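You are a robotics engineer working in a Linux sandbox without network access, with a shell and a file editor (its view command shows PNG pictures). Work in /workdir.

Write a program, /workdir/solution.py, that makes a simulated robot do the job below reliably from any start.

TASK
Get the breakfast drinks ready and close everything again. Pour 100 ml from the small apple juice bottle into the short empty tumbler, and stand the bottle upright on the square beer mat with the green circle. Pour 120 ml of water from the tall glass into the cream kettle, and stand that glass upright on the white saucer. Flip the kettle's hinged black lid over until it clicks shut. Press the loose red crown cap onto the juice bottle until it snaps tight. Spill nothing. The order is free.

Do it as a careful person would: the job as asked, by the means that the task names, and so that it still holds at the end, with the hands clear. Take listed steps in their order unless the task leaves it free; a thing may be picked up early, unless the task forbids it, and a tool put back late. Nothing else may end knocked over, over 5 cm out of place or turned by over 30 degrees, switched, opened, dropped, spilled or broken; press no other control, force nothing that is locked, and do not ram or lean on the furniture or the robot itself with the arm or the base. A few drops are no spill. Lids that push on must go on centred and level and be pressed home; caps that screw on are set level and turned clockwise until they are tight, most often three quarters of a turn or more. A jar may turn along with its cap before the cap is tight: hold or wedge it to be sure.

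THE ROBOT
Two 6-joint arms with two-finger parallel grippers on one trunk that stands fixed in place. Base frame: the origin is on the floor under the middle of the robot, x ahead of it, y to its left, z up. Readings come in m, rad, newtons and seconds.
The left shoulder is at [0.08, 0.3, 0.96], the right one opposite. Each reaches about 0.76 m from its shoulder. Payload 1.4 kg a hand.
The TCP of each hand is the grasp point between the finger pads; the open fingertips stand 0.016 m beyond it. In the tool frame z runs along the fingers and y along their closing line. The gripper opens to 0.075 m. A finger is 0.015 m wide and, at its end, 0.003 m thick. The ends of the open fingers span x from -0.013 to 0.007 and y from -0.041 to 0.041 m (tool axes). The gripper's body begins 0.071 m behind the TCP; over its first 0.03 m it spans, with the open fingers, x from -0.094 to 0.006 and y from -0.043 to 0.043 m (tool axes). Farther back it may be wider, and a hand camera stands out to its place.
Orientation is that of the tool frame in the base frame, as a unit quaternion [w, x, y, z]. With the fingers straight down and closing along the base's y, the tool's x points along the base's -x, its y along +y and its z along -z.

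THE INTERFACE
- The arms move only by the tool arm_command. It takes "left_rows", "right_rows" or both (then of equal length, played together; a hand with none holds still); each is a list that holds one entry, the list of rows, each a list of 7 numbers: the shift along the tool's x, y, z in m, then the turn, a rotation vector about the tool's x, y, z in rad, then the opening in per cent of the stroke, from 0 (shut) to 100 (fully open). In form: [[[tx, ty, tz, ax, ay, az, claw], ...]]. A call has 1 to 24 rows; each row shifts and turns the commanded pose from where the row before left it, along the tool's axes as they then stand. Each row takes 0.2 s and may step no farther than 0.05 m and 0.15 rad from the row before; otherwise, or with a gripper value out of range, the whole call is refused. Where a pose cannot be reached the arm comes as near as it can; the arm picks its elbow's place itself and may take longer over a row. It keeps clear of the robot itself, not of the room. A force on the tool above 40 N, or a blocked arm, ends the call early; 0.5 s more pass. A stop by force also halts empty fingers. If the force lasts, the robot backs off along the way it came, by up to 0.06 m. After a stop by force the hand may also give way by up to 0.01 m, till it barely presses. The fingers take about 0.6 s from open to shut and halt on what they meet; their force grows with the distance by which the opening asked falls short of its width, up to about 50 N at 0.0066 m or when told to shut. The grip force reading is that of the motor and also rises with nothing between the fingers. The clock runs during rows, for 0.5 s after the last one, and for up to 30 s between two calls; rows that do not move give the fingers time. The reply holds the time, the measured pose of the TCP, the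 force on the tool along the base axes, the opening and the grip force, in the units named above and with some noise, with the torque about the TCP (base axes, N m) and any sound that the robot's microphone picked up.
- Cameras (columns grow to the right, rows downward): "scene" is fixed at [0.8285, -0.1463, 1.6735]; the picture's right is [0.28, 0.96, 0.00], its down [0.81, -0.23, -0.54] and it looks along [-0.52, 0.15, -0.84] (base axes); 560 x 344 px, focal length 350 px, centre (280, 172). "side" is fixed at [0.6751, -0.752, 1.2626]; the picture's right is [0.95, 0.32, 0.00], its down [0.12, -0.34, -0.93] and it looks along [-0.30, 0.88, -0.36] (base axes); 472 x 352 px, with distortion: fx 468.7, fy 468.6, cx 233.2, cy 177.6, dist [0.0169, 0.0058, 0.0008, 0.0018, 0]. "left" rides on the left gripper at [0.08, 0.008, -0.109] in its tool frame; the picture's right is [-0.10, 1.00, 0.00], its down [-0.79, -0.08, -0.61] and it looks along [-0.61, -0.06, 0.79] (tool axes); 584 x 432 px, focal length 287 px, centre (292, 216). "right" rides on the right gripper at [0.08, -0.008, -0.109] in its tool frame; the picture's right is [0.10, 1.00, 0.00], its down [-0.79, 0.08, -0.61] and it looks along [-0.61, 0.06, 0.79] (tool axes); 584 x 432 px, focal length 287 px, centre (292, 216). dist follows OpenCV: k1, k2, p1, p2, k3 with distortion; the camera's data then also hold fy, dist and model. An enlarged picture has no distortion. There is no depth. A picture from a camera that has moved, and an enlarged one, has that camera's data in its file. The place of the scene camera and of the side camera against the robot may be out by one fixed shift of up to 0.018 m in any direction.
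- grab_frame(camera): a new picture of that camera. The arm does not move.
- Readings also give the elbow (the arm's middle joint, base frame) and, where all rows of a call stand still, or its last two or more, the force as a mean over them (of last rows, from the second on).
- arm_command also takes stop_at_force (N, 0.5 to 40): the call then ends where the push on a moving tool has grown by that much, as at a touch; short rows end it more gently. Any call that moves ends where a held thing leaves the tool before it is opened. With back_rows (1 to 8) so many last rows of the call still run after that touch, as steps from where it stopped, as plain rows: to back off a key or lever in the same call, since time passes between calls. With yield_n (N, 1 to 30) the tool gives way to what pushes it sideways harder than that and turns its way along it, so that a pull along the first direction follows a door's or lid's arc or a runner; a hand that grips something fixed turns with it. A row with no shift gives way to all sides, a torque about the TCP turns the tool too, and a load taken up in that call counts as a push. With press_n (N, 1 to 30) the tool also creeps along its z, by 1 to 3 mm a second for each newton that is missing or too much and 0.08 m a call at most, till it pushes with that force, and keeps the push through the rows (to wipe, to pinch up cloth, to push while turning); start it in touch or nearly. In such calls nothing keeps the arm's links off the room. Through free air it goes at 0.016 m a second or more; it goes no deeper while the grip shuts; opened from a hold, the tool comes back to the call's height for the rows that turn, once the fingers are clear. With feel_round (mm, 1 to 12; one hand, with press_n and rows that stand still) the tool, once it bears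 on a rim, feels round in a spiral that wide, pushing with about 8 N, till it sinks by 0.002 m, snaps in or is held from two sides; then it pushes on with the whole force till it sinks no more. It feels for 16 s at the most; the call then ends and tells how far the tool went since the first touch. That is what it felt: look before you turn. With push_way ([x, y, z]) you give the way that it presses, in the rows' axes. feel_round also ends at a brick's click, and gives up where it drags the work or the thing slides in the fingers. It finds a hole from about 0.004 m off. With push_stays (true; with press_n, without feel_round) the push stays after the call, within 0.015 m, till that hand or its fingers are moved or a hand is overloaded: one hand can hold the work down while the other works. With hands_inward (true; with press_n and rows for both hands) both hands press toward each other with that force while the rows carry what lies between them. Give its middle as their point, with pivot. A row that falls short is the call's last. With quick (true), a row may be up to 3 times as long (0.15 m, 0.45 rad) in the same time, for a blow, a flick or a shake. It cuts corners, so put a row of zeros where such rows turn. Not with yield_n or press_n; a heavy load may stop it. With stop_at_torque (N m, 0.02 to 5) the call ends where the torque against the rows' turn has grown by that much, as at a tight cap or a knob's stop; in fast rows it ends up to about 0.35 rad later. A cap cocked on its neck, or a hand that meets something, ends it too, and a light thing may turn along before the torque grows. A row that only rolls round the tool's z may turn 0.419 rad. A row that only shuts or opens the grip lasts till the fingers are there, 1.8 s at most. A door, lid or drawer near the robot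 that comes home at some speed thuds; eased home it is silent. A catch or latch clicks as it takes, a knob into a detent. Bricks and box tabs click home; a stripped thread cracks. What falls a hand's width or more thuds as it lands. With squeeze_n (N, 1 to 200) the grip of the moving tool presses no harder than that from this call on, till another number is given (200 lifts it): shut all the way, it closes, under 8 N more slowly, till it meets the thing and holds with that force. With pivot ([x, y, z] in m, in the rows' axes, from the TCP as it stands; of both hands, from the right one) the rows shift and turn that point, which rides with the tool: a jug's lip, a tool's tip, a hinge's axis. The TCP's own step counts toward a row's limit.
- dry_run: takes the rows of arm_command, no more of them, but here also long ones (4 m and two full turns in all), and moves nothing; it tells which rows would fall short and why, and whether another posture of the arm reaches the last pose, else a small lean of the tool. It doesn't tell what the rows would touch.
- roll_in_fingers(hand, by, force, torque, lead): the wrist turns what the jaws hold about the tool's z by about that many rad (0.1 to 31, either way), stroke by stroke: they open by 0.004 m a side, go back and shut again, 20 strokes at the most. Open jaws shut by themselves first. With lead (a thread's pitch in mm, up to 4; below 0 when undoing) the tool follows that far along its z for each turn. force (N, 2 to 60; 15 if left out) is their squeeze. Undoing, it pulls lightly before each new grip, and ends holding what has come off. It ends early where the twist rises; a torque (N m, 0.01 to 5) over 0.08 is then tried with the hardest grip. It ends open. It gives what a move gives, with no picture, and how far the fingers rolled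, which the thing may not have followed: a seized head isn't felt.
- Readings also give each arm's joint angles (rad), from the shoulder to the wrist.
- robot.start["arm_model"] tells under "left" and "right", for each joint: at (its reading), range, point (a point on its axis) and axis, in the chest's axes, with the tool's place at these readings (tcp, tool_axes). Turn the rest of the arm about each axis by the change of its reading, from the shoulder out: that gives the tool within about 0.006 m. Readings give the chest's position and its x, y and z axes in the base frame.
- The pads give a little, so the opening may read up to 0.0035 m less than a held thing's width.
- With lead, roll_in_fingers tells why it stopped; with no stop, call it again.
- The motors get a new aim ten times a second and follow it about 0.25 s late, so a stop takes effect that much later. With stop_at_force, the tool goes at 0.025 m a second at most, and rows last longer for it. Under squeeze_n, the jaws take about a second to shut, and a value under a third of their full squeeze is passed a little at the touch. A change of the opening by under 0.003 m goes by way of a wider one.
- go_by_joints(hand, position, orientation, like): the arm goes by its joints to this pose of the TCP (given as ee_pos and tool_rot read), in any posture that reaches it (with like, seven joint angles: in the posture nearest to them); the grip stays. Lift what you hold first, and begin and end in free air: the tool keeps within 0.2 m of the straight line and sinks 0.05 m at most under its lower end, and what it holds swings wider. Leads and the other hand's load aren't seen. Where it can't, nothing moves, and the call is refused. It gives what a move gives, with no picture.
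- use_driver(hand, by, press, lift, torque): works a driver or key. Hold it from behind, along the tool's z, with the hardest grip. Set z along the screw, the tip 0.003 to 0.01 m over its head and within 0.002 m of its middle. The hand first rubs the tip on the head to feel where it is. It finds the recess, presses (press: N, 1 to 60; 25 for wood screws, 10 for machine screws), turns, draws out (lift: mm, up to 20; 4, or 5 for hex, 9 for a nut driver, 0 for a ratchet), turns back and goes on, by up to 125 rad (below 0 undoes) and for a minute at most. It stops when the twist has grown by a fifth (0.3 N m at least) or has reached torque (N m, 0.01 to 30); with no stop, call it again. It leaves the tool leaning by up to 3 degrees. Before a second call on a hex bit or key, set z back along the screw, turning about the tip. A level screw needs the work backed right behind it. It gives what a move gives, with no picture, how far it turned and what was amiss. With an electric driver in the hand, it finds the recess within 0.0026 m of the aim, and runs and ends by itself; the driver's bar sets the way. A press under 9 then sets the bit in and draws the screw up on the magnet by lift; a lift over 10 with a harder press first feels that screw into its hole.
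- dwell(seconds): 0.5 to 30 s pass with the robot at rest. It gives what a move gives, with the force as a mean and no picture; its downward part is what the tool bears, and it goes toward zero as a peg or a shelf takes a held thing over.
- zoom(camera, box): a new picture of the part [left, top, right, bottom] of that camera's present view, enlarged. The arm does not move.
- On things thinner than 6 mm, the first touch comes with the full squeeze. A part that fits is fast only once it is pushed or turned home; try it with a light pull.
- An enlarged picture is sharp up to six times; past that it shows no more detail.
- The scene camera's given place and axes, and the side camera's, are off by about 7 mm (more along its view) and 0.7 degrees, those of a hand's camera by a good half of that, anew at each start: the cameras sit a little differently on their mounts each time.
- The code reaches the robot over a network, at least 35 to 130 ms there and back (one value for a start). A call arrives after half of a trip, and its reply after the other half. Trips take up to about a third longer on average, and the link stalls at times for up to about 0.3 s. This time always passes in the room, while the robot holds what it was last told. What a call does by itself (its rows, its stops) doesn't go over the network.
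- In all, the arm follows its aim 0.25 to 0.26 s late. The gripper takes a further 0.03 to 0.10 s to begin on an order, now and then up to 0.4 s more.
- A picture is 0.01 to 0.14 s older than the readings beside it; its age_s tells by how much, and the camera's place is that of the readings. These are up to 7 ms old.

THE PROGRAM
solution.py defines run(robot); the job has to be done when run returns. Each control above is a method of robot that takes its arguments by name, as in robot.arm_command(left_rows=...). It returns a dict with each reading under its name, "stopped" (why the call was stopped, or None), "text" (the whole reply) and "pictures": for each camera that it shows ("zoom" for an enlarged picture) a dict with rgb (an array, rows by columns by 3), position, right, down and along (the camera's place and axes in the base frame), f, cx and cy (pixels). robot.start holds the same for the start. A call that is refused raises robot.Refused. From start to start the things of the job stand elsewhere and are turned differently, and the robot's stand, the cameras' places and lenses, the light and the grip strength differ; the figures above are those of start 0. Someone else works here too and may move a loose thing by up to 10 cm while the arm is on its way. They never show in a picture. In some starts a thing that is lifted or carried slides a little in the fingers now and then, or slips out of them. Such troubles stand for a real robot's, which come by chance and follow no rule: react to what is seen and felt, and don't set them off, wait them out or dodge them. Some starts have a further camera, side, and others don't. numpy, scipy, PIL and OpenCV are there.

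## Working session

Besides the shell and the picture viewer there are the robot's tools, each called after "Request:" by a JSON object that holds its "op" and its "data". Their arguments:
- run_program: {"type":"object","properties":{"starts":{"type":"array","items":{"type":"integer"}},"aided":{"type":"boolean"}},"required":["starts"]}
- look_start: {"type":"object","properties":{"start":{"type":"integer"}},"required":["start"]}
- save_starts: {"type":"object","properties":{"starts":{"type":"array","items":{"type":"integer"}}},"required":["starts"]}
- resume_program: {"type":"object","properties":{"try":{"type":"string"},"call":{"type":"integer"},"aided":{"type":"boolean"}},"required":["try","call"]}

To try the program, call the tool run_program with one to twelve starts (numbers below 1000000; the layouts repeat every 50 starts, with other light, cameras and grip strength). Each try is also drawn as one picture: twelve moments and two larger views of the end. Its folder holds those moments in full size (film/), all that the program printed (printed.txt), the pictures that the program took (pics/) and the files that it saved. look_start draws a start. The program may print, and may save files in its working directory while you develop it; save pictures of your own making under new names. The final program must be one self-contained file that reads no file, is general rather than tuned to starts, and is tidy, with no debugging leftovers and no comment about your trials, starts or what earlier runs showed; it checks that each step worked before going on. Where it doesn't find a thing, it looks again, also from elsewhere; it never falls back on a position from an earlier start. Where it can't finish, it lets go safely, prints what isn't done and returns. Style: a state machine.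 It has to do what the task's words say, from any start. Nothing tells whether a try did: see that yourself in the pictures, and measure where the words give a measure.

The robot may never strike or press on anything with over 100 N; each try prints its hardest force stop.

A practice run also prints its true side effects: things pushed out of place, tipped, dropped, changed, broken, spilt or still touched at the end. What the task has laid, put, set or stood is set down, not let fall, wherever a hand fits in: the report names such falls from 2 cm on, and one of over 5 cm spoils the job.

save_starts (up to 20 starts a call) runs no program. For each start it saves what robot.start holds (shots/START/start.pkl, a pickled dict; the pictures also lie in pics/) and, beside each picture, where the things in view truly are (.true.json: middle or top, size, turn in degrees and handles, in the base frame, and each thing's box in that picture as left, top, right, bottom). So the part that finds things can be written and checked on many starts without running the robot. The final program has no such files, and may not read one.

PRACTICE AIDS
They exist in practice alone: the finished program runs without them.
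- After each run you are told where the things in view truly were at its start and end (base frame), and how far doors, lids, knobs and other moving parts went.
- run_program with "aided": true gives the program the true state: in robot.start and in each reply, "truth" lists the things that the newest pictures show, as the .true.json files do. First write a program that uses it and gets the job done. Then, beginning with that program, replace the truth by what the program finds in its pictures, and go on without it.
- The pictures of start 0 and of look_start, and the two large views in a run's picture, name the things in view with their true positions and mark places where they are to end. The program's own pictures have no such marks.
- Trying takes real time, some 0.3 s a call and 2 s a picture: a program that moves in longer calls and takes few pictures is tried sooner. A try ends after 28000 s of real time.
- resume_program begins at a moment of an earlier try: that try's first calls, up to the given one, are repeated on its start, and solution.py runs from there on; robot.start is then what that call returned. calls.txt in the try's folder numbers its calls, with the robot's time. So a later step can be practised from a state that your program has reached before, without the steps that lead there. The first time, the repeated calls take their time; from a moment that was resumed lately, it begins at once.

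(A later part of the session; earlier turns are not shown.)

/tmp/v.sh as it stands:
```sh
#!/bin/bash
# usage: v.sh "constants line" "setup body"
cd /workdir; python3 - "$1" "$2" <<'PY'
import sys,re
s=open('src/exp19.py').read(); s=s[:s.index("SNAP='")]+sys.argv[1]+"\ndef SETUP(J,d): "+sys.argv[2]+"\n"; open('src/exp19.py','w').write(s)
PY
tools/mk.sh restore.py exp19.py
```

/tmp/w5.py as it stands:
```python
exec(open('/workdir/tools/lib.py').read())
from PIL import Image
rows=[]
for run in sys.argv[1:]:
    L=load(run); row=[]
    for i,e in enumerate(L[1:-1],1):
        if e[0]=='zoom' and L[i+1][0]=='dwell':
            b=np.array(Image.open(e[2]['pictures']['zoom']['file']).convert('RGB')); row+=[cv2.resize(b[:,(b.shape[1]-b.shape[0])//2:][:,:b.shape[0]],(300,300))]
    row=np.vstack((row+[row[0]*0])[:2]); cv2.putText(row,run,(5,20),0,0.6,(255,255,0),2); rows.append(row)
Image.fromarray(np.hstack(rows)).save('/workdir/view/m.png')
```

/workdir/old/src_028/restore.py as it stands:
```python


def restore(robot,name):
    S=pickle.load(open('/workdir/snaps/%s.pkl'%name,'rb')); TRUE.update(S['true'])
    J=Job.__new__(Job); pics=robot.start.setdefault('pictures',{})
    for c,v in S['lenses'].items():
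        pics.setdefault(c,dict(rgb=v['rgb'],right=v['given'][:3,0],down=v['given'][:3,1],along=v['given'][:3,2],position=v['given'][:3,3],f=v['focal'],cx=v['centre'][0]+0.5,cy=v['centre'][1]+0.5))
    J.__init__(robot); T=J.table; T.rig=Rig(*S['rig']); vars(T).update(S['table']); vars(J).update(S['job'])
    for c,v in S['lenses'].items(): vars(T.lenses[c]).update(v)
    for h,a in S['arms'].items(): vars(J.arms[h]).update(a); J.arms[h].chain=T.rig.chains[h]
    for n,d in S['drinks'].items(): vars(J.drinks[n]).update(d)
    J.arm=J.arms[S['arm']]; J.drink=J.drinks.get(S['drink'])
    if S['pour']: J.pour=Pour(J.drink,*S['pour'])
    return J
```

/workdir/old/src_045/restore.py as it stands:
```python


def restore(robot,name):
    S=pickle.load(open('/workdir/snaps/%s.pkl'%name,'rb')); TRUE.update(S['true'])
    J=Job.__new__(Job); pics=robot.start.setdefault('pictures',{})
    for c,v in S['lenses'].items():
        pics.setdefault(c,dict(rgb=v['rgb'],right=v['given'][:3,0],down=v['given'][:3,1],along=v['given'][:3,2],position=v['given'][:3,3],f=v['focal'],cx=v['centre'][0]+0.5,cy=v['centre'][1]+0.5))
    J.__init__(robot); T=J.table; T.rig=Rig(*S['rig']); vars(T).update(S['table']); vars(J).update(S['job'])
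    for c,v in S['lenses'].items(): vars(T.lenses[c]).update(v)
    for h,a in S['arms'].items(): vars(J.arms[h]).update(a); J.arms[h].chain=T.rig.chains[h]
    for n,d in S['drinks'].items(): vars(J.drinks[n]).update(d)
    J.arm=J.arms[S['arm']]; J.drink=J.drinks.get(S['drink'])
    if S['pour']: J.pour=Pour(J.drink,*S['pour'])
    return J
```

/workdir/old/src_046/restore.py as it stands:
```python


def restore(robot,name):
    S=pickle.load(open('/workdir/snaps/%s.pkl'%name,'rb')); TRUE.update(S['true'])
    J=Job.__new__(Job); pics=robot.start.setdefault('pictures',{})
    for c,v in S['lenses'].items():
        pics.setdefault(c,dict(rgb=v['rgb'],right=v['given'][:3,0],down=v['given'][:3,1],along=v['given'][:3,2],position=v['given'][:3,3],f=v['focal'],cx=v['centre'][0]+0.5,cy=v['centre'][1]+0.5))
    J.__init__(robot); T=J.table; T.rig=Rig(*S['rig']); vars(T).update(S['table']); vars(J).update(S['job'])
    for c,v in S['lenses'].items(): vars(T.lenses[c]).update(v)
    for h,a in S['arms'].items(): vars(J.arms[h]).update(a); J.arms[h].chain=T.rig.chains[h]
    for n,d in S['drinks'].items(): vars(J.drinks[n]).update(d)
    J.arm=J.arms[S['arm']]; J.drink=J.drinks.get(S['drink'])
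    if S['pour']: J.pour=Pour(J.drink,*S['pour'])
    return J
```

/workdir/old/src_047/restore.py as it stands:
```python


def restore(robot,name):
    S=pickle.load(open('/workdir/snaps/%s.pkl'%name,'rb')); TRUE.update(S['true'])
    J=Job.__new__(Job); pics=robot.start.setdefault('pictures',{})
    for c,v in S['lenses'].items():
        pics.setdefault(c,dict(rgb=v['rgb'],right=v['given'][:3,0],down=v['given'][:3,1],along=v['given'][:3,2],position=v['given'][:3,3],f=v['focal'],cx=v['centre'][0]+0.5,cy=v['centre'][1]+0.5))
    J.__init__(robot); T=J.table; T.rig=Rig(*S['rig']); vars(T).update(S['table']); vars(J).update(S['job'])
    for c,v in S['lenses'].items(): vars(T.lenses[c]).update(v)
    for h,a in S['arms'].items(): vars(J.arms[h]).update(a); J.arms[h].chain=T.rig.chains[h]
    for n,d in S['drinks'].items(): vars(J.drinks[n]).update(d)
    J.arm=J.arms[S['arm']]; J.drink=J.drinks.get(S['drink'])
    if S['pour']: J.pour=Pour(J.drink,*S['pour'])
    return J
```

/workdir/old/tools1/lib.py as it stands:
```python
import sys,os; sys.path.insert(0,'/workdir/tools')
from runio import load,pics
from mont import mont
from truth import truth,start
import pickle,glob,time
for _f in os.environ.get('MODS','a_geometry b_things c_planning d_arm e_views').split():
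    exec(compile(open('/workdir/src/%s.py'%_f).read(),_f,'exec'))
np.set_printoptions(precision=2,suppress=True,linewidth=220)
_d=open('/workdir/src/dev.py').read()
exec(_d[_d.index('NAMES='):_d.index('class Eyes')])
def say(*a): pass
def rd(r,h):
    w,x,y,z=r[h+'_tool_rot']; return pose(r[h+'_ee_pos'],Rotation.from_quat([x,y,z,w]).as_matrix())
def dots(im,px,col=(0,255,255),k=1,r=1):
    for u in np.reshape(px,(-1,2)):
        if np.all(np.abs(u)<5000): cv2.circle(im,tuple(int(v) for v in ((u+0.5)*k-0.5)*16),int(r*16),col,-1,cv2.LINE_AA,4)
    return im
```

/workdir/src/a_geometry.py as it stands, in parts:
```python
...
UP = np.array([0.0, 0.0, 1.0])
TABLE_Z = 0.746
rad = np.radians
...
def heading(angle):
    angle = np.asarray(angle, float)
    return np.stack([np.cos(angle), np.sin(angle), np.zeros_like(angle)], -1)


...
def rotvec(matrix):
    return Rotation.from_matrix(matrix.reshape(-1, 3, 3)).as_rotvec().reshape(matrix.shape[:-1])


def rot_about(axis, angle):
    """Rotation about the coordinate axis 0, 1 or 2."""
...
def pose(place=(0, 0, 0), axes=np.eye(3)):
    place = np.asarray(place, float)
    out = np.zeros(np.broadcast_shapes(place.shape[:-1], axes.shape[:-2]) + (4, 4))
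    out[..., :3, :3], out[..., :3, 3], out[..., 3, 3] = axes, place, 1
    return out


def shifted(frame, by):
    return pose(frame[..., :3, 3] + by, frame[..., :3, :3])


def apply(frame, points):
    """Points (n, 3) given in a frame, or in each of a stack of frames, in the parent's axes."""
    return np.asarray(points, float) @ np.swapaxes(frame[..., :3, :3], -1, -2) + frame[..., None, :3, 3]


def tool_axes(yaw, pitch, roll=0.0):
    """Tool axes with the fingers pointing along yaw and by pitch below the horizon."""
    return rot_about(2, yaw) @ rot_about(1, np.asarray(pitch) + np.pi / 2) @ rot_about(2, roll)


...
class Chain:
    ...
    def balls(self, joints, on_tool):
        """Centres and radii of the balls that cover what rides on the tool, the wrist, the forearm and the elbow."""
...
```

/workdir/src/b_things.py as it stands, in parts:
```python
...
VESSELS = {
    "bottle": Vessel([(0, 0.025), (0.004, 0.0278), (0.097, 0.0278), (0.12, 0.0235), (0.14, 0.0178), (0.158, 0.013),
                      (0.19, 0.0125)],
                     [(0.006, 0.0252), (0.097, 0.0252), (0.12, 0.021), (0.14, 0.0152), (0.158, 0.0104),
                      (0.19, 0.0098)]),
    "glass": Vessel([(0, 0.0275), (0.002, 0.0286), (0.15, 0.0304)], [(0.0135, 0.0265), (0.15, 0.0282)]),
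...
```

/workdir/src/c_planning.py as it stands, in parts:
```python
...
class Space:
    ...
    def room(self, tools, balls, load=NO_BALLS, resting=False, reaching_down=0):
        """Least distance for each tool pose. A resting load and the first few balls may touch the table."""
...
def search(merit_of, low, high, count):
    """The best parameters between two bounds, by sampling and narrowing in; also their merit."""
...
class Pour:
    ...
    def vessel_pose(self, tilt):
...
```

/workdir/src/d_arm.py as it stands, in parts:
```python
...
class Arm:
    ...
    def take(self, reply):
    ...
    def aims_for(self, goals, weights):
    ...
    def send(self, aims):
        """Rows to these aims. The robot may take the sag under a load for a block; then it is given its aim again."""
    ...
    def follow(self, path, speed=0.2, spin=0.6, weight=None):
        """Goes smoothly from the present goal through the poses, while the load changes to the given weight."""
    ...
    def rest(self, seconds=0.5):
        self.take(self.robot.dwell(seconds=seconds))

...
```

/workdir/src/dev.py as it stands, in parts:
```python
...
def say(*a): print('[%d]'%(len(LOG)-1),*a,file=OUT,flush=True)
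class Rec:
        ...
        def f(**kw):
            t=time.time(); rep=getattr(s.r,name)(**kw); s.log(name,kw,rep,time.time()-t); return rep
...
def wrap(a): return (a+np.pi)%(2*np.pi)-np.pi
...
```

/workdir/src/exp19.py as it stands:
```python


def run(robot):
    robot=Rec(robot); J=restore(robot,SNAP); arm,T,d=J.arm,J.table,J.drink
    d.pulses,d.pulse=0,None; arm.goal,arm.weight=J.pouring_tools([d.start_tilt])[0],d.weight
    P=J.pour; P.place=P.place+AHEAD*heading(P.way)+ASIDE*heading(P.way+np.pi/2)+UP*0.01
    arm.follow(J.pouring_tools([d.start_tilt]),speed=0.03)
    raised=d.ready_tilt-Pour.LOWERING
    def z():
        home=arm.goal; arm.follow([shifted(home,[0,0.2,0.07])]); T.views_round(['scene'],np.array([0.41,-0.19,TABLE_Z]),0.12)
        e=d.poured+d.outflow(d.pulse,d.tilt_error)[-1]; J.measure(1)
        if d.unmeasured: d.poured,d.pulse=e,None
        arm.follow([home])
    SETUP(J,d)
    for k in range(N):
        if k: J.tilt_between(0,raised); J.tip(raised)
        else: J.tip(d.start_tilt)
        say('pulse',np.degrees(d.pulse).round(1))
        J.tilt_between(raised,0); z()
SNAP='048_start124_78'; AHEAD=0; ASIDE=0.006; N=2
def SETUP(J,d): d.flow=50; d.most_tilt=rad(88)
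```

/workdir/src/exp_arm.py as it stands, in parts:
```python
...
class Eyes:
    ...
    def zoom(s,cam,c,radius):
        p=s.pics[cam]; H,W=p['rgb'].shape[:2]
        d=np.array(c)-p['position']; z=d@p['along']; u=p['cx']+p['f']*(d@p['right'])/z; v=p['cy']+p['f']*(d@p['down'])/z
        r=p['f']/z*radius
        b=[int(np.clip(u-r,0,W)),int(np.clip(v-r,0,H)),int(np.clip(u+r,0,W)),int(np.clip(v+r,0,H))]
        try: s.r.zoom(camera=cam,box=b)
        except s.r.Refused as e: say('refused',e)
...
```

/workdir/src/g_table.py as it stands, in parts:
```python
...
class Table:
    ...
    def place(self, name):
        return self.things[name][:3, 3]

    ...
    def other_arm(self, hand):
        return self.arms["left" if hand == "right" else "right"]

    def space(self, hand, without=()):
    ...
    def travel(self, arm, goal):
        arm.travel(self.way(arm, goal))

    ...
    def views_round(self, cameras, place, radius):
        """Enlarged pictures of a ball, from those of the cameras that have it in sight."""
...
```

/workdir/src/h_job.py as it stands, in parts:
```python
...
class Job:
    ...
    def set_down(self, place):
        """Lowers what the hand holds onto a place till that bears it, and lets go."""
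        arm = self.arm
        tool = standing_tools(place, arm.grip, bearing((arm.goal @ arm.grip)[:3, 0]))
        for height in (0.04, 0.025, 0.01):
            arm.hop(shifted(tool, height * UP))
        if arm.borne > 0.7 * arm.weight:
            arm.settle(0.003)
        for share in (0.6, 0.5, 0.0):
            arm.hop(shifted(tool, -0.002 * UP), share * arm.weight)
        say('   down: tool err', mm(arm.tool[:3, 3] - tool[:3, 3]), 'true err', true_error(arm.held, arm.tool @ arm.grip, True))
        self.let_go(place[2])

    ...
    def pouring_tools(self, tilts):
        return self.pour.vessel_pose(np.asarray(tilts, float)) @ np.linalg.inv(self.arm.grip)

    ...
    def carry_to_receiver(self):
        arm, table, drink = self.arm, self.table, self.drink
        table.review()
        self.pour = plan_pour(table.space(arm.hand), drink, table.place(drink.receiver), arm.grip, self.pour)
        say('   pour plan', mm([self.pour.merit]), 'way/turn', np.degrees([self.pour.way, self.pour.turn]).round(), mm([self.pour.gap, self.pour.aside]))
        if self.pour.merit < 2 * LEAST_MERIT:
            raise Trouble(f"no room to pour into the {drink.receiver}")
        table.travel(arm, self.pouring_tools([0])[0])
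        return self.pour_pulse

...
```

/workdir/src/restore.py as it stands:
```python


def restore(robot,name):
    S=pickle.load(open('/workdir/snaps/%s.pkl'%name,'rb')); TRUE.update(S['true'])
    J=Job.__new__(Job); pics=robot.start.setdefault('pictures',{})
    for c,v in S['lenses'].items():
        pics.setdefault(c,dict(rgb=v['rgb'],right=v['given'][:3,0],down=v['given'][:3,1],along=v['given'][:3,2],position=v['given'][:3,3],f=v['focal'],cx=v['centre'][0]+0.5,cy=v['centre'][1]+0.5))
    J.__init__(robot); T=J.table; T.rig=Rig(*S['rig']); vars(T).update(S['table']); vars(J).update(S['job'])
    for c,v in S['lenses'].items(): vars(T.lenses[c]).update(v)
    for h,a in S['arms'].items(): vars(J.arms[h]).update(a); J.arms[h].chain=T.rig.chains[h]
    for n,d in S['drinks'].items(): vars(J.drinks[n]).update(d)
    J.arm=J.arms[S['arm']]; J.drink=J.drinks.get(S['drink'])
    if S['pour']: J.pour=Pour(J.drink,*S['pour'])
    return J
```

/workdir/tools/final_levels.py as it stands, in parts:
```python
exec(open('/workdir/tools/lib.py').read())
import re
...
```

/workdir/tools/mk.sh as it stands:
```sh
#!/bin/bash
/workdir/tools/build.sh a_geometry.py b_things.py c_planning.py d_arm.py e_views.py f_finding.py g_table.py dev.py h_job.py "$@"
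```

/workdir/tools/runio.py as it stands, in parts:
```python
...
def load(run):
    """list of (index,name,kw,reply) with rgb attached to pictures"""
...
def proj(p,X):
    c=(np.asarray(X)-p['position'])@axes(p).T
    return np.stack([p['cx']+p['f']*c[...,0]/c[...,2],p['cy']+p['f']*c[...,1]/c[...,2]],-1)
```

Request:
{"op": "resume_program", "data": {"try": "048_start124", "call": 77, "aided": true}}

```text
start 124: the program ran to its end; ended at 198 s after 35 calls; force stops 0; side effects: spilled 8 ml or g; cocktail glass is still touched; something was spilt; picture: runs/053_start124/film.png
truly, at the start (base frame, m): apple juice bottle middle [0.513, 0.165, 0.841], turned -83.0 degrees; whisky tumbler middle [0.469, 0.264, 0.79], turned -121.0 degrees; beer mat middle [0.321, 0.31, 0.747], turned 6.0 degrees; highball glass middle [0.389, 0.13, 0.821], turned -178.0 degrees; kettle middle [0.499, -0.134, 0.844], turned 41.0 degrees; left saucer middle [0.287, -0.221, 0.753], turned -87.0 degrees; kettle lid middle [0.515, -0.119, 1.002], turned to 81.8 degrees (shut 0.0, open 82.0); kettle switch middle [0.58, -0.191, 0.768], turned to 0.0 degrees (shut 0.0, open 14.0); crown cap middle [0.3, 0.11, 0.75], turned 90.0 degrees; table menu middle [0.77, 0.19, 0.816], turned -90.0 degrees
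truly, at the end (base frame, m): apple juice bottle middle [0.513, 0.165, 0.841], turned -83.0 degrees; whisky tumbler middle [0.469, 0.264, 0.79], turned -121.0 degrees; beer mat middle [0.321, 0.31, 0.747], turned 6.0 degrees; highball glass middle [0.384, -0.274, 1.088], turned -143.0 degrees; kettle middle [0.499, -0.134, 0.844], turned 41.0 degrees; left saucer middle [0.287, -0.221, 0.753], turned -88.0 degrees; kettle lid middle [0.515, -0.119, 1.002], turned to 81.8 degrees (shut 0.0, open 82.0); kettle switch middle [0.58, -0.191, 0.768], turned to 0.0 degrees (shut 0.0, open 14.0)
truly, parts that move: kettle lid turns from 0 (shut) to 82 (open) degrees: 81.8 at the start, 81.8 to 81.8 on the way, 81.8 at the end; kettle switch turns from 0 (shut) to 14 (open) degrees: 0 at the start, 0 to 0 on the way, 0 at the end
```

```bash
/tmp/v.sh "SNAP='048_start124_78'; AHEAD=0; ASIDE=0.006; N=2" "d.flow=50; d.most_tilt=rad(88)"
```

```text
(no output)
```

Request:
{"op": "resume_program", "data": {"try": "048_start124", "call": 77, "aided": true}}

```text
start 124: the program ran to its end; ended at 177 s after 27 calls; force stops 0; side effects: cocktail glass is still touched; picture: runs/054_start124/film.png
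truly, at the start (base frame, m): apple juice bottle middle [0.513, 0.165, 0.841], turned -83.0 degrees; whisky tumbler middle [0.469, 0.264, 0.79], turned -121.0 degrees; beer mat middle [0.321, 0.31, 0.747], turned 6.0 degrees; highball glass middle [0.389, 0.13, 0.821], turned -178.0 degrees; kettle middle [0.499, -0.134, 0.844], turned 41.0 degrees; left saucer middle [0.287, -0.221, 0.753], turned -87.0 degrees; kettle lid middle [0.515, -0.119, 1.002], turned to 81.8 degrees (shut 0.0, open 82.0); kettle switch middle [0.58, -0.191, 0.768], turned to 0.0 degrees (shut 0.0, open 14.0); crown cap middle [0.3, 0.11, 0.75], turned 90.0 degrees; table menu middle [0.77, 0.19, 0.816], turned -90.0 degrees
truly, at the end (base frame, m): apple juice bottle middle [0.513, 0.165, 0.841], turned -83.0 degrees; whisky tumbler middle [0.469, 0.264, 0.79], turned -121.0 degrees; beer mat middle [0.321, 0.31, 0.747], turned 6.0 degrees; highball glass middle [0.382, -0.274, 1.086], turned -144.0 degrees; kettle middle [0.499, -0.134, 0.844], turned 41.0 degrees; left saucer middle [0.287, -0.221, 0.753], turned -87.0 degrees; kettle lid middle [0.515, -0.119, 1.002], turned to 81.8 degrees (shut 0.0, open 82.0); kettle switch middle [0.58, -0.191, 0.768], turned to 0.0 degrees (shut 0.0, open 14.0)
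truly, parts that move: kettle lid turns from 0 (shut) to 82 (open) degrees: 81.8 at the start, 81.8 to 81.8 on the way, 81.8 at the end; kettle switch turns from 0 (shut) to 14 (open) degrees: 0 at the start, 0 to 0 on the way, 0 at the end
```

```bash
cd /workdir; grep -hE "pulse|POURED" runs/05[2-4]_start124/out.txt | cut -c1-170; python3 /tmp/w5.py 052_start124 053_start124 054_start124
```

```text
[3] pulse [54.  58.3 62.5 66.8 67.9 69.  70.  70.9 71.8 72.6 73.4 74.1 74.8 75.5 76.2 76.9 77.5 78.2 78.9 71.5 64.1 56.8 49.4 42. ]
[8]    POURED glass 77.0 (expected 90.0) error now -1.19
[18] pulse [65.3 69.7 74.1 78.5 79.2 79.9 80.6 81.3 82.  82.7 83.4 75.1 66.8 58.5 50.3 42. ]
[23]    POURED glass 122.4 (expected 120.0) error now -1.08
[4] pulse [54.7 59.2 63.6 68.1 69.2 70.3 71.3 72.2 73.1 73.9 74.7 75.4 76.1 76.8 77.5 78.2 78.8 79.5 80.2 72.5 64.9 57.3 49.6 42. ]
[24] pulse [66.8 71.4 75.9 80.5 81.3 82.1 83.  83.9 75.5 67.1 58.7 50.4 42. ]
[3] pulse [54.  58.9 63.8 68.6 70.7 72.6 74.2 75.6 77.  78.3 79.5 80.8 73.  65.3 57.5 49.8 42. ]
[8]    POURED glass 78.8 (expected 90.0) error now -1.07
[18] pulse [65.4 70.5 75.6 80.8 82.3 83.8 85.4 76.7 68.  59.4 50.7 42. ]
```

View /workdir/view/m.png

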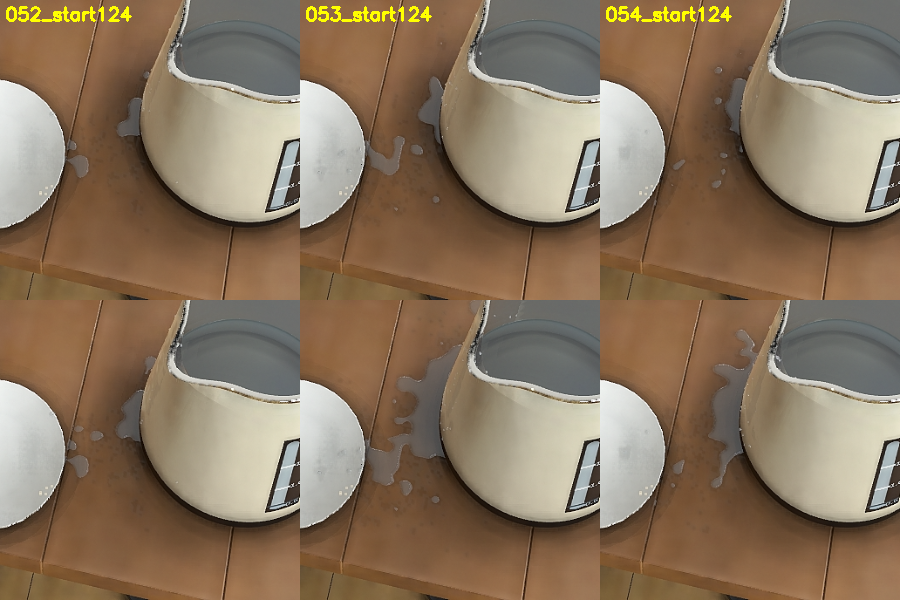

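```bash
cd /workdir && cat > src/exp20.py <<'EOF'


def run(robot):
    robot=Rec(robot); J=restore(robot,SNAP); arm,T,d=J.arm,J.table,J.drink
    d.pulses,d.pulse=0,None; arm.goal,arm.weight=J.pouring_tools([d.start_tilt])[0],d.weight
    P=J.pour; P.place=P.place+AHEAD*heading(P.way)+ASIDE*heading(P.way+np.pi/2)+UP*RAISE
    arm.follow(J.pouring_tools([d.start_tilt]),speed=0.03)
    lip=apply(P.vessel_pose(np.array(rad(75))),[VESSELS['glass'].mouth*heading(-P.turn)+0.15*UP])[0]-0.02*UP
    o=T.other_arm(arm.hand); cam=T.lenses[o.hand].on_tool; sp=T.space(o.hand)
    def cams(c):
        way,rise,dist,roll=c.T; ax=tool_axes(way,rise,roll); return pose(lip-dist[:,None]*ax[...,2],ax@rot_about(0,-0.35))
    def merit(c): return 60*np.minimum(sp.room(cams(c)@np.linalg.inv(cam),o.balls())-0.03,0)-abs(wrap(c[:,0]-WAY))-abs(c[:,1]-0.1)-c[:,2]
    c,m=search(merit,[-np.pi,-0.2,0.2,-np.pi],[np.pi,0.8,0.6,np.pi],20000); say('look',c,m)
    T.travel(o,cams(c[None])[0]@np.linalg.inv(cam))
    def go(t): arm.send(arm.aims_for(J.pouring_tools(rad(np.array(t,float))),[arm.weight]*len(t)))
    def z(n):
        for _ in range(n): T.views_round([o.hand],lip,0.075)
    SCRIPT(go,z,arm)
SNAP='048_start124_78'; AHEAD=0; ASIDE=0.006; RAISE=0.01; WAY=rad(130)
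def SCRIPT(go,z,arm):
    go([59,64,68,70,72,75]); z(2); arm.rest(0.5); z(1); arm.rest(0.5); z(1); go([68,60]); z(1); go([68,75,80,83,85,87]); z(2); arm.rest(0.5); z(1); arm.rest(0.5); z(1); go([79,71,63,55,47]); z(1)
EOF
tools/mk.sh restore.py exp20.py; cat > /tmp/w6.py <<'EOF'
import sys,glob,numpy as np,cv2
from PIL import Image
F=sorted(glob.glob('/workdir/runs/%s/pics/*zoom.png'%sys.argv[1]),key=lambda f:int(f.split('/')[-1].split('_')[0])); n=int(sys.argv[2]); W=1600//n
I=[np.array(Image.open(f).convert('RGB')) for f in F]; I=[cv2.resize(b[:,(b.shape[1]-b.shape[0])//2:][:,:b.shape[0]],(W,W)) for b in I]; I+=[I[0]*0]*(-len(I)%n)
Image.fromarray(np.vstack([np.hstack(I[k:k+n]) for k in range(0,len(I),n)])).save('/workdir/view/m.png')
EOF
```

```text
(no output)
```

Request:
{"op": "resume_program", "data": {"try": "048_start124", "call": 77}}

```text
start 124: the program ran to its end; ended at 151 s after 22 calls; force stops 0; side effects: cocktail glass tipped; cocktail glass is still touched; picture: runs/055_start124/film.png
truly, at the start (base frame, m): apple juice bottle middle [0.513, 0.165, 0.841], turned -83.0 degrees; whisky tumbler middle [0.469, 0.264, 0.79], turned -121.0 degrees; beer mat middle [0.321, 0.31, 0.747], turned 6.0 degrees; highball glass middle [0.389, 0.13, 0.821], turned -178.0 degrees; kettle middle [0.499, -0.134, 0.844], turned 41.0 degrees; left saucer middle [0.287, -0.221, 0.753], turned -87.0 degrees; kettle lid middle [0.515, -0.119, 1.002], turned to 81.8 degrees (shut 0.0, open 82.0); kettle switch middle [0.58, -0.191, 0.768], turned to 0.0 degrees (shut 0.0, open 14.0); crown cap middle [0.3, 0.11, 0.75], turned 90.0 degrees; table menu middle [0.77, 0.19, 0.816], turned -90.0 degrees
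truly, at the end (base frame, m): apple juice bottle middle [0.513, 0.165, 0.841], turned -83.0 degrees; whisky tumbler middle [0.469, 0.264, 0.79], turned -121.0 degrees; beer mat middle [0.321, 0.31, 0.747], turned 6.0 degrees; highball glass middle [0.411, -0.229, 1.046], turned -148.0 degrees; kettle middle [0.499, -0.134, 0.844], turned 41.0 degrees; left saucer middle [0.287, -0.221, 0.753], turned -87.0 degrees; kettle lid middle [0.515, -0.119, 1.002], turned to 81.8 degrees (shut 0.0, open 82.0); kettle switch middle [0.58, -0.191, 0.768], turned to 0.0 degrees (shut 0.0, open 14.0)
truly, parts that move: kettle lid turns from 0 (shut) to 82 (open) degrees: 81.8 at the start, 81.8 to 81.8 on the way, 81.8 at the end; kettle switch turns from 0 (shut) to 14 (open) degrees: 0 at the start, 0 to 0 on the way, 0 at the end
```

```bash
cd /workdir; cut -c1-150 runs/055_start124/out.txt; python3 /tmp/w6.py 055_start124 5
```

```text
[1] look [1.2117 0.109  0.2996 1.2235] -1.3658300616869352
[3]    REPLY arm_command stopped in row 6 (left hand): the arm was blocked; the commanded pose is now the measured one ['stopped in row 6 (left hand):
[13]    REPLY arm_command stopped in row 6 (left hand): the arm was blocked; the commanded pose is now the measured one ['stopped in row 6 (left hand)
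```

View /workdir/view/m.png

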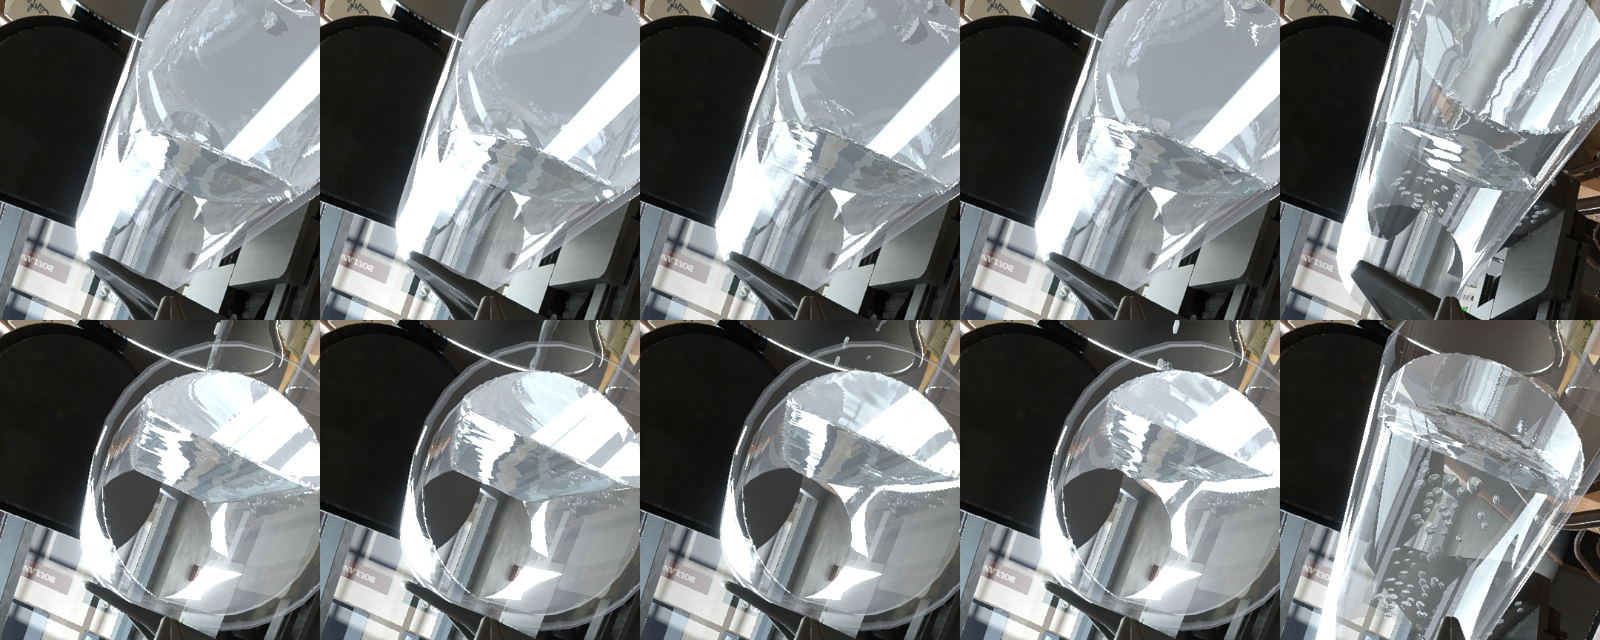

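```bash
cd /workdir && ls runs/048_start124/pics | grep -c side; ls runs/048_start132/pics | grep -c side; cat > src/exp20.py <<'EOF'


def run(robot):
    robot=Rec(robot); J=restore(robot,SNAP); arm,T,d=J.arm,J.table,J.drink
    d.pulses,d.pulse=0,None; arm.goal,arm.weight=J.pouring_tools([d.start_tilt])[0],d.weight
    P=J.pour; P.place=P.place+AHEAD*heading(P.way)+ASIDE*heading(P.way+np.pi/2)+UP*RAISE
    arm.follow(J.pouring_tools([d.start_tilt]),speed=0.03)
    def go(t):
        aims=arm.aims_for(J.pouring_tools(rad(np.array(t,float))),[arm.weight]*len(t)); aims=np.concatenate([[arm.aim],aims]); steps=np.linalg.inv(aims[:-1])@aims[1:]
        arm.take(robot.arm_command(left_rows=[np.column_stack([steps[:,:3,3],rotvec(steps[:,:3,:3]),np.zeros(len(steps))]).tolist()])); arm.aim=aims[-1]
    def z(n):
        for _ in range(n): robot.zoom(camera=arm.hand,box=[300,200,530,430])
    def table():
        arm.follow(J.pouring_tools(rad(np.linspace(42,0,8)))); arm.follow([shifted(arm.goal,[0,0.2,0.07])]); T.views_round(['scene'],np.array([0.41,-0.19,TABLE_Z]),0.12)
    SCRIPT(go,z,arm); table()
SNAP='048_start124_78'; AHEAD=0; ASIDE=0.006; RAISE=0.01; WAY=rad(130)
def SCRIPT(go,z,arm):
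    go([59,64,68,70,72,74,75,76,77,78]); z(4); arm.rest(0.5); z(2); arm.rest(0.5); z(1); go([70,62,54,46]); z(2)
EOF
tools/mk.sh restore.py exp20.py
```

```text
2
2
```

Request:
{"op": "resume_program", "data": {"try": "048_start124", "call": 77}}

```text
start 124: the program ran to its end; ended at 145 s after 17 calls; force stops 0; side effects: cocktail glass is still touched; picture: runs/056_start124/film.png
truly, at the start (base frame, m): apple juice bottle middle [0.513, 0.165, 0.841], turned -83.0 degrees; whisky tumbler middle [0.469, 0.264, 0.79], turned -121.0 degrees; beer mat middle [0.321, 0.31, 0.747], turned 6.0 degrees; highball glass middle [0.389, 0.13, 0.821], turned -178.0 degrees; kettle middle [0.499, -0.134, 0.844], turned 41.0 degrees; left saucer middle [0.287, -0.221, 0.753], turned -87.0 degrees; kettle lid middle [0.515, -0.119, 1.002], turned to 81.8 degrees (shut 0.0, open 82.0); kettle switch middle [0.58, -0.191, 0.768], turned to 0.0 degrees (shut 0.0, open 14.0); crown cap middle [0.3, 0.11, 0.75], turned 90.0 degrees; table menu middle [0.77, 0.19, 0.816], turned -90.0 degrees
truly, at the end (base frame, m): apple juice bottle middle [0.513, 0.165, 0.841], turned -83.0 degrees; whisky tumbler middle [0.469, 0.264, 0.79], turned -121.0 degrees; beer mat middle [0.321, 0.31, 0.747], turned 6.0 degrees; highball glass middle [0.394, -0.101, 1.143], turned -148.0 degrees; kettle middle [0.499, -0.134, 0.844], turned 41.0 degrees; left saucer middle [0.287, -0.221, 0.753], turned -88.0 degrees; kettle lid middle [0.515, -0.119, 1.002], turned to 81.8 degrees (shut 0.0, open 82.0)
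truly, parts that move: kettle lid turns from 0 (shut) to 82 (open) degrees: 81.8 at the start, 81.8 to 81.8 on the way, 81.8 at the end; kettle switch turns from 0 (shut) to 14 (open) degrees: 0 at the start, 0 to 0 on the way, 0 at the end
```

```bash
cd /workdir; cut -c1-150 runs/056_start124/out.txt; python3 /tmp/w6.py 056_start124 5
```

```text
[2]    REPLY arm_command stopped in row 10 (left hand): the arm was blocked; the commanded pose is now the measured one ['stopped in row 10 (left hand
```

View /workdir/view/m.png

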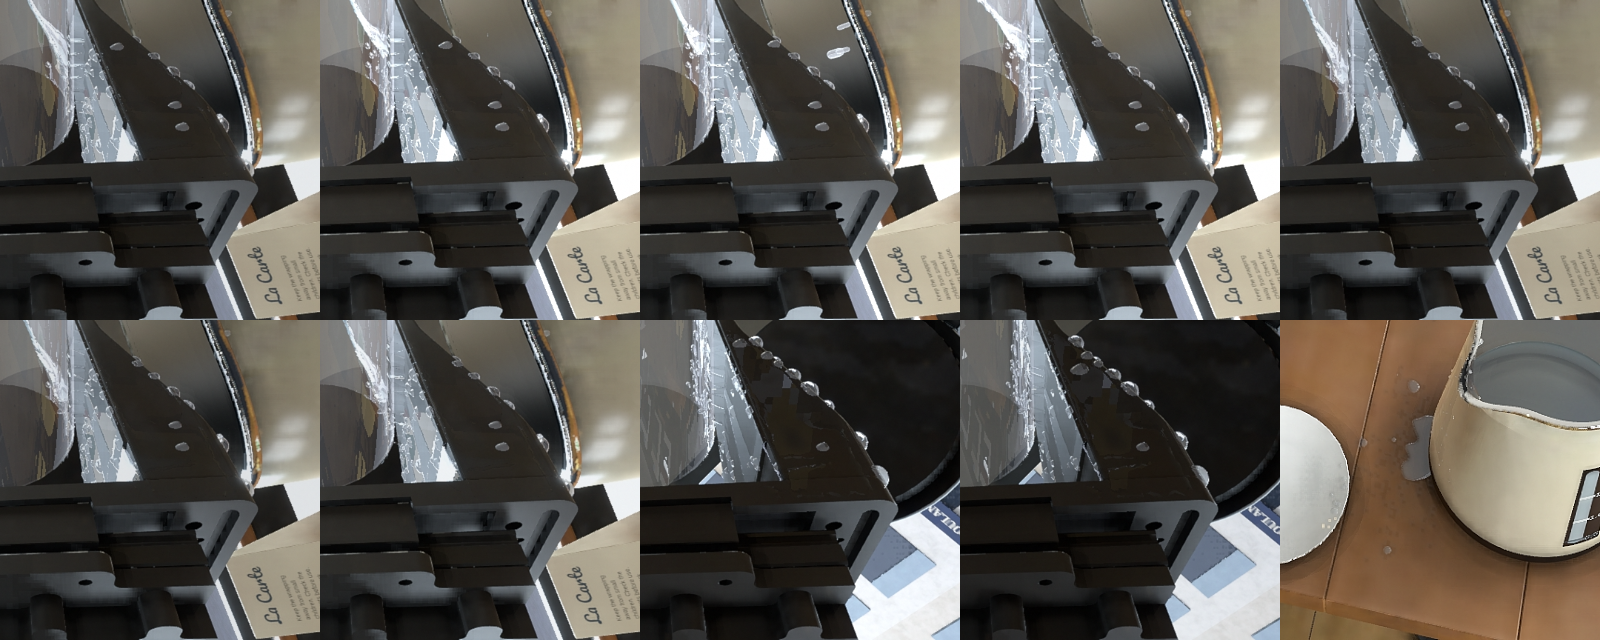

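```bash
cd /workdir && python3 - <<'EOF'
import sys; sys.path.insert(0,'tools')
from runio import *
for r,P in (('048_start124',[0.455,-0.15,0.99]),('048_start132',[0.587,-0.176,0.99])):
    p=load(r)[0][2]['pictures']['side']; print(p['position'],proj(p,P),p['f'],np.linalg.norm(np.subtract(P,p['position'])))
EOF
```

```text
[-0.1772  1.5252  1.2264] [205.76722276 145.76937446] 468.7 1.806061139607405
[1.1732 0.8735 1.2645] [152.49794311 161.89661018] 468.7 1.233057557456261
```

```bash
cd /workdir && cat > src/exp21.py <<'EOF'


def _order(self): self.to_do=["survey","glass"]
Job.order_parts=_order
_pp=Job.pour_pulse
def pour_pulse(self):
    n=self.drink.pulses; r=_pp(self)
    if self.drink.pulses>n:
        self.table.robot.zoom(camera=self.arm.hand,box=[300,200,530,430] if self.pour.turn<0 else [54,200,284,430]); say('FINGER')
    return r
Job.pour_pulse=pour_pulse
def set_down(self,place):
    if self.drink.wanting: return _sd(self,place)
    self.table.views_round(['scene'],self.table.place('kettle')+0.05*UP,0.17); say('TABLE'); raise SystemExit
_sd=Job.set_down; Job.set_down=set_down
_run=run
def run(robot):
    try: _run(robot)
    except SystemExit: pass
EOF
tools/mk.sh exp21.py; cat > /tmp/w7.py <<'EOF'
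exec(open('/workdir/tools/lib.py').read())
from PIL import Image
import glob,re
ims=[]; W=200
for r in sorted(glob.glob('/workdir/runs/'+sys.argv[1])):
    run=r.split('/')[-1]; L=load(run); T=open(r+'/out.txt').read().split('\n')
    def pic(l,w):
        b=np.array(Image.open(L[int(l[1:l.index(']')])][2]['pictures']['zoom']['file']).convert('RGB')); return cv2.resize(b[:,(b.shape[1]-b.shape[0])//2:][:,:b.shape[0]],(w,w))
    F=[pic(l,W) for l in T if 'FINGER' in l]; K=[pic(l,W*3//2) for l in T if 'TABLE' in l]
    if not F or not K: print(run,'missing'); continue
    im=np.hstack([np.vstack([cv2.resize(F[-1],(W,W)),np.zeros((W//2,W,3),np.uint8)]),K[0]]); cv2.putText(im,run,(5,W+20),0,0.55,(255,255,0),2)
    plan=[l for l in T if 'pour plan' in l][0]; cv2.putText(im,plan[plan.index('turn')+5:],(2,W+50),0,0.42,(255,255,0),1); ims.append(im)
    print(run[9:],[l.split()[3][0]+l.split()[-1] for l in T if 'plan glass' in l][-1],plan[plan.index('turn')+5:],[l[l.index('true err')+9:] for l in T if '  ready' in l][:2],[l.split()[3] for l in T if 'POURED' in l])
ims+=[ims[0]*0]*(-len(ims)%3)
Image.fromarray(np.vstack([np.hstack(ims[k:k+3]) for k in range(0,len(ims),3)])).save('/workdir/view/m.png')
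EOF
```

```text
(no output)
```

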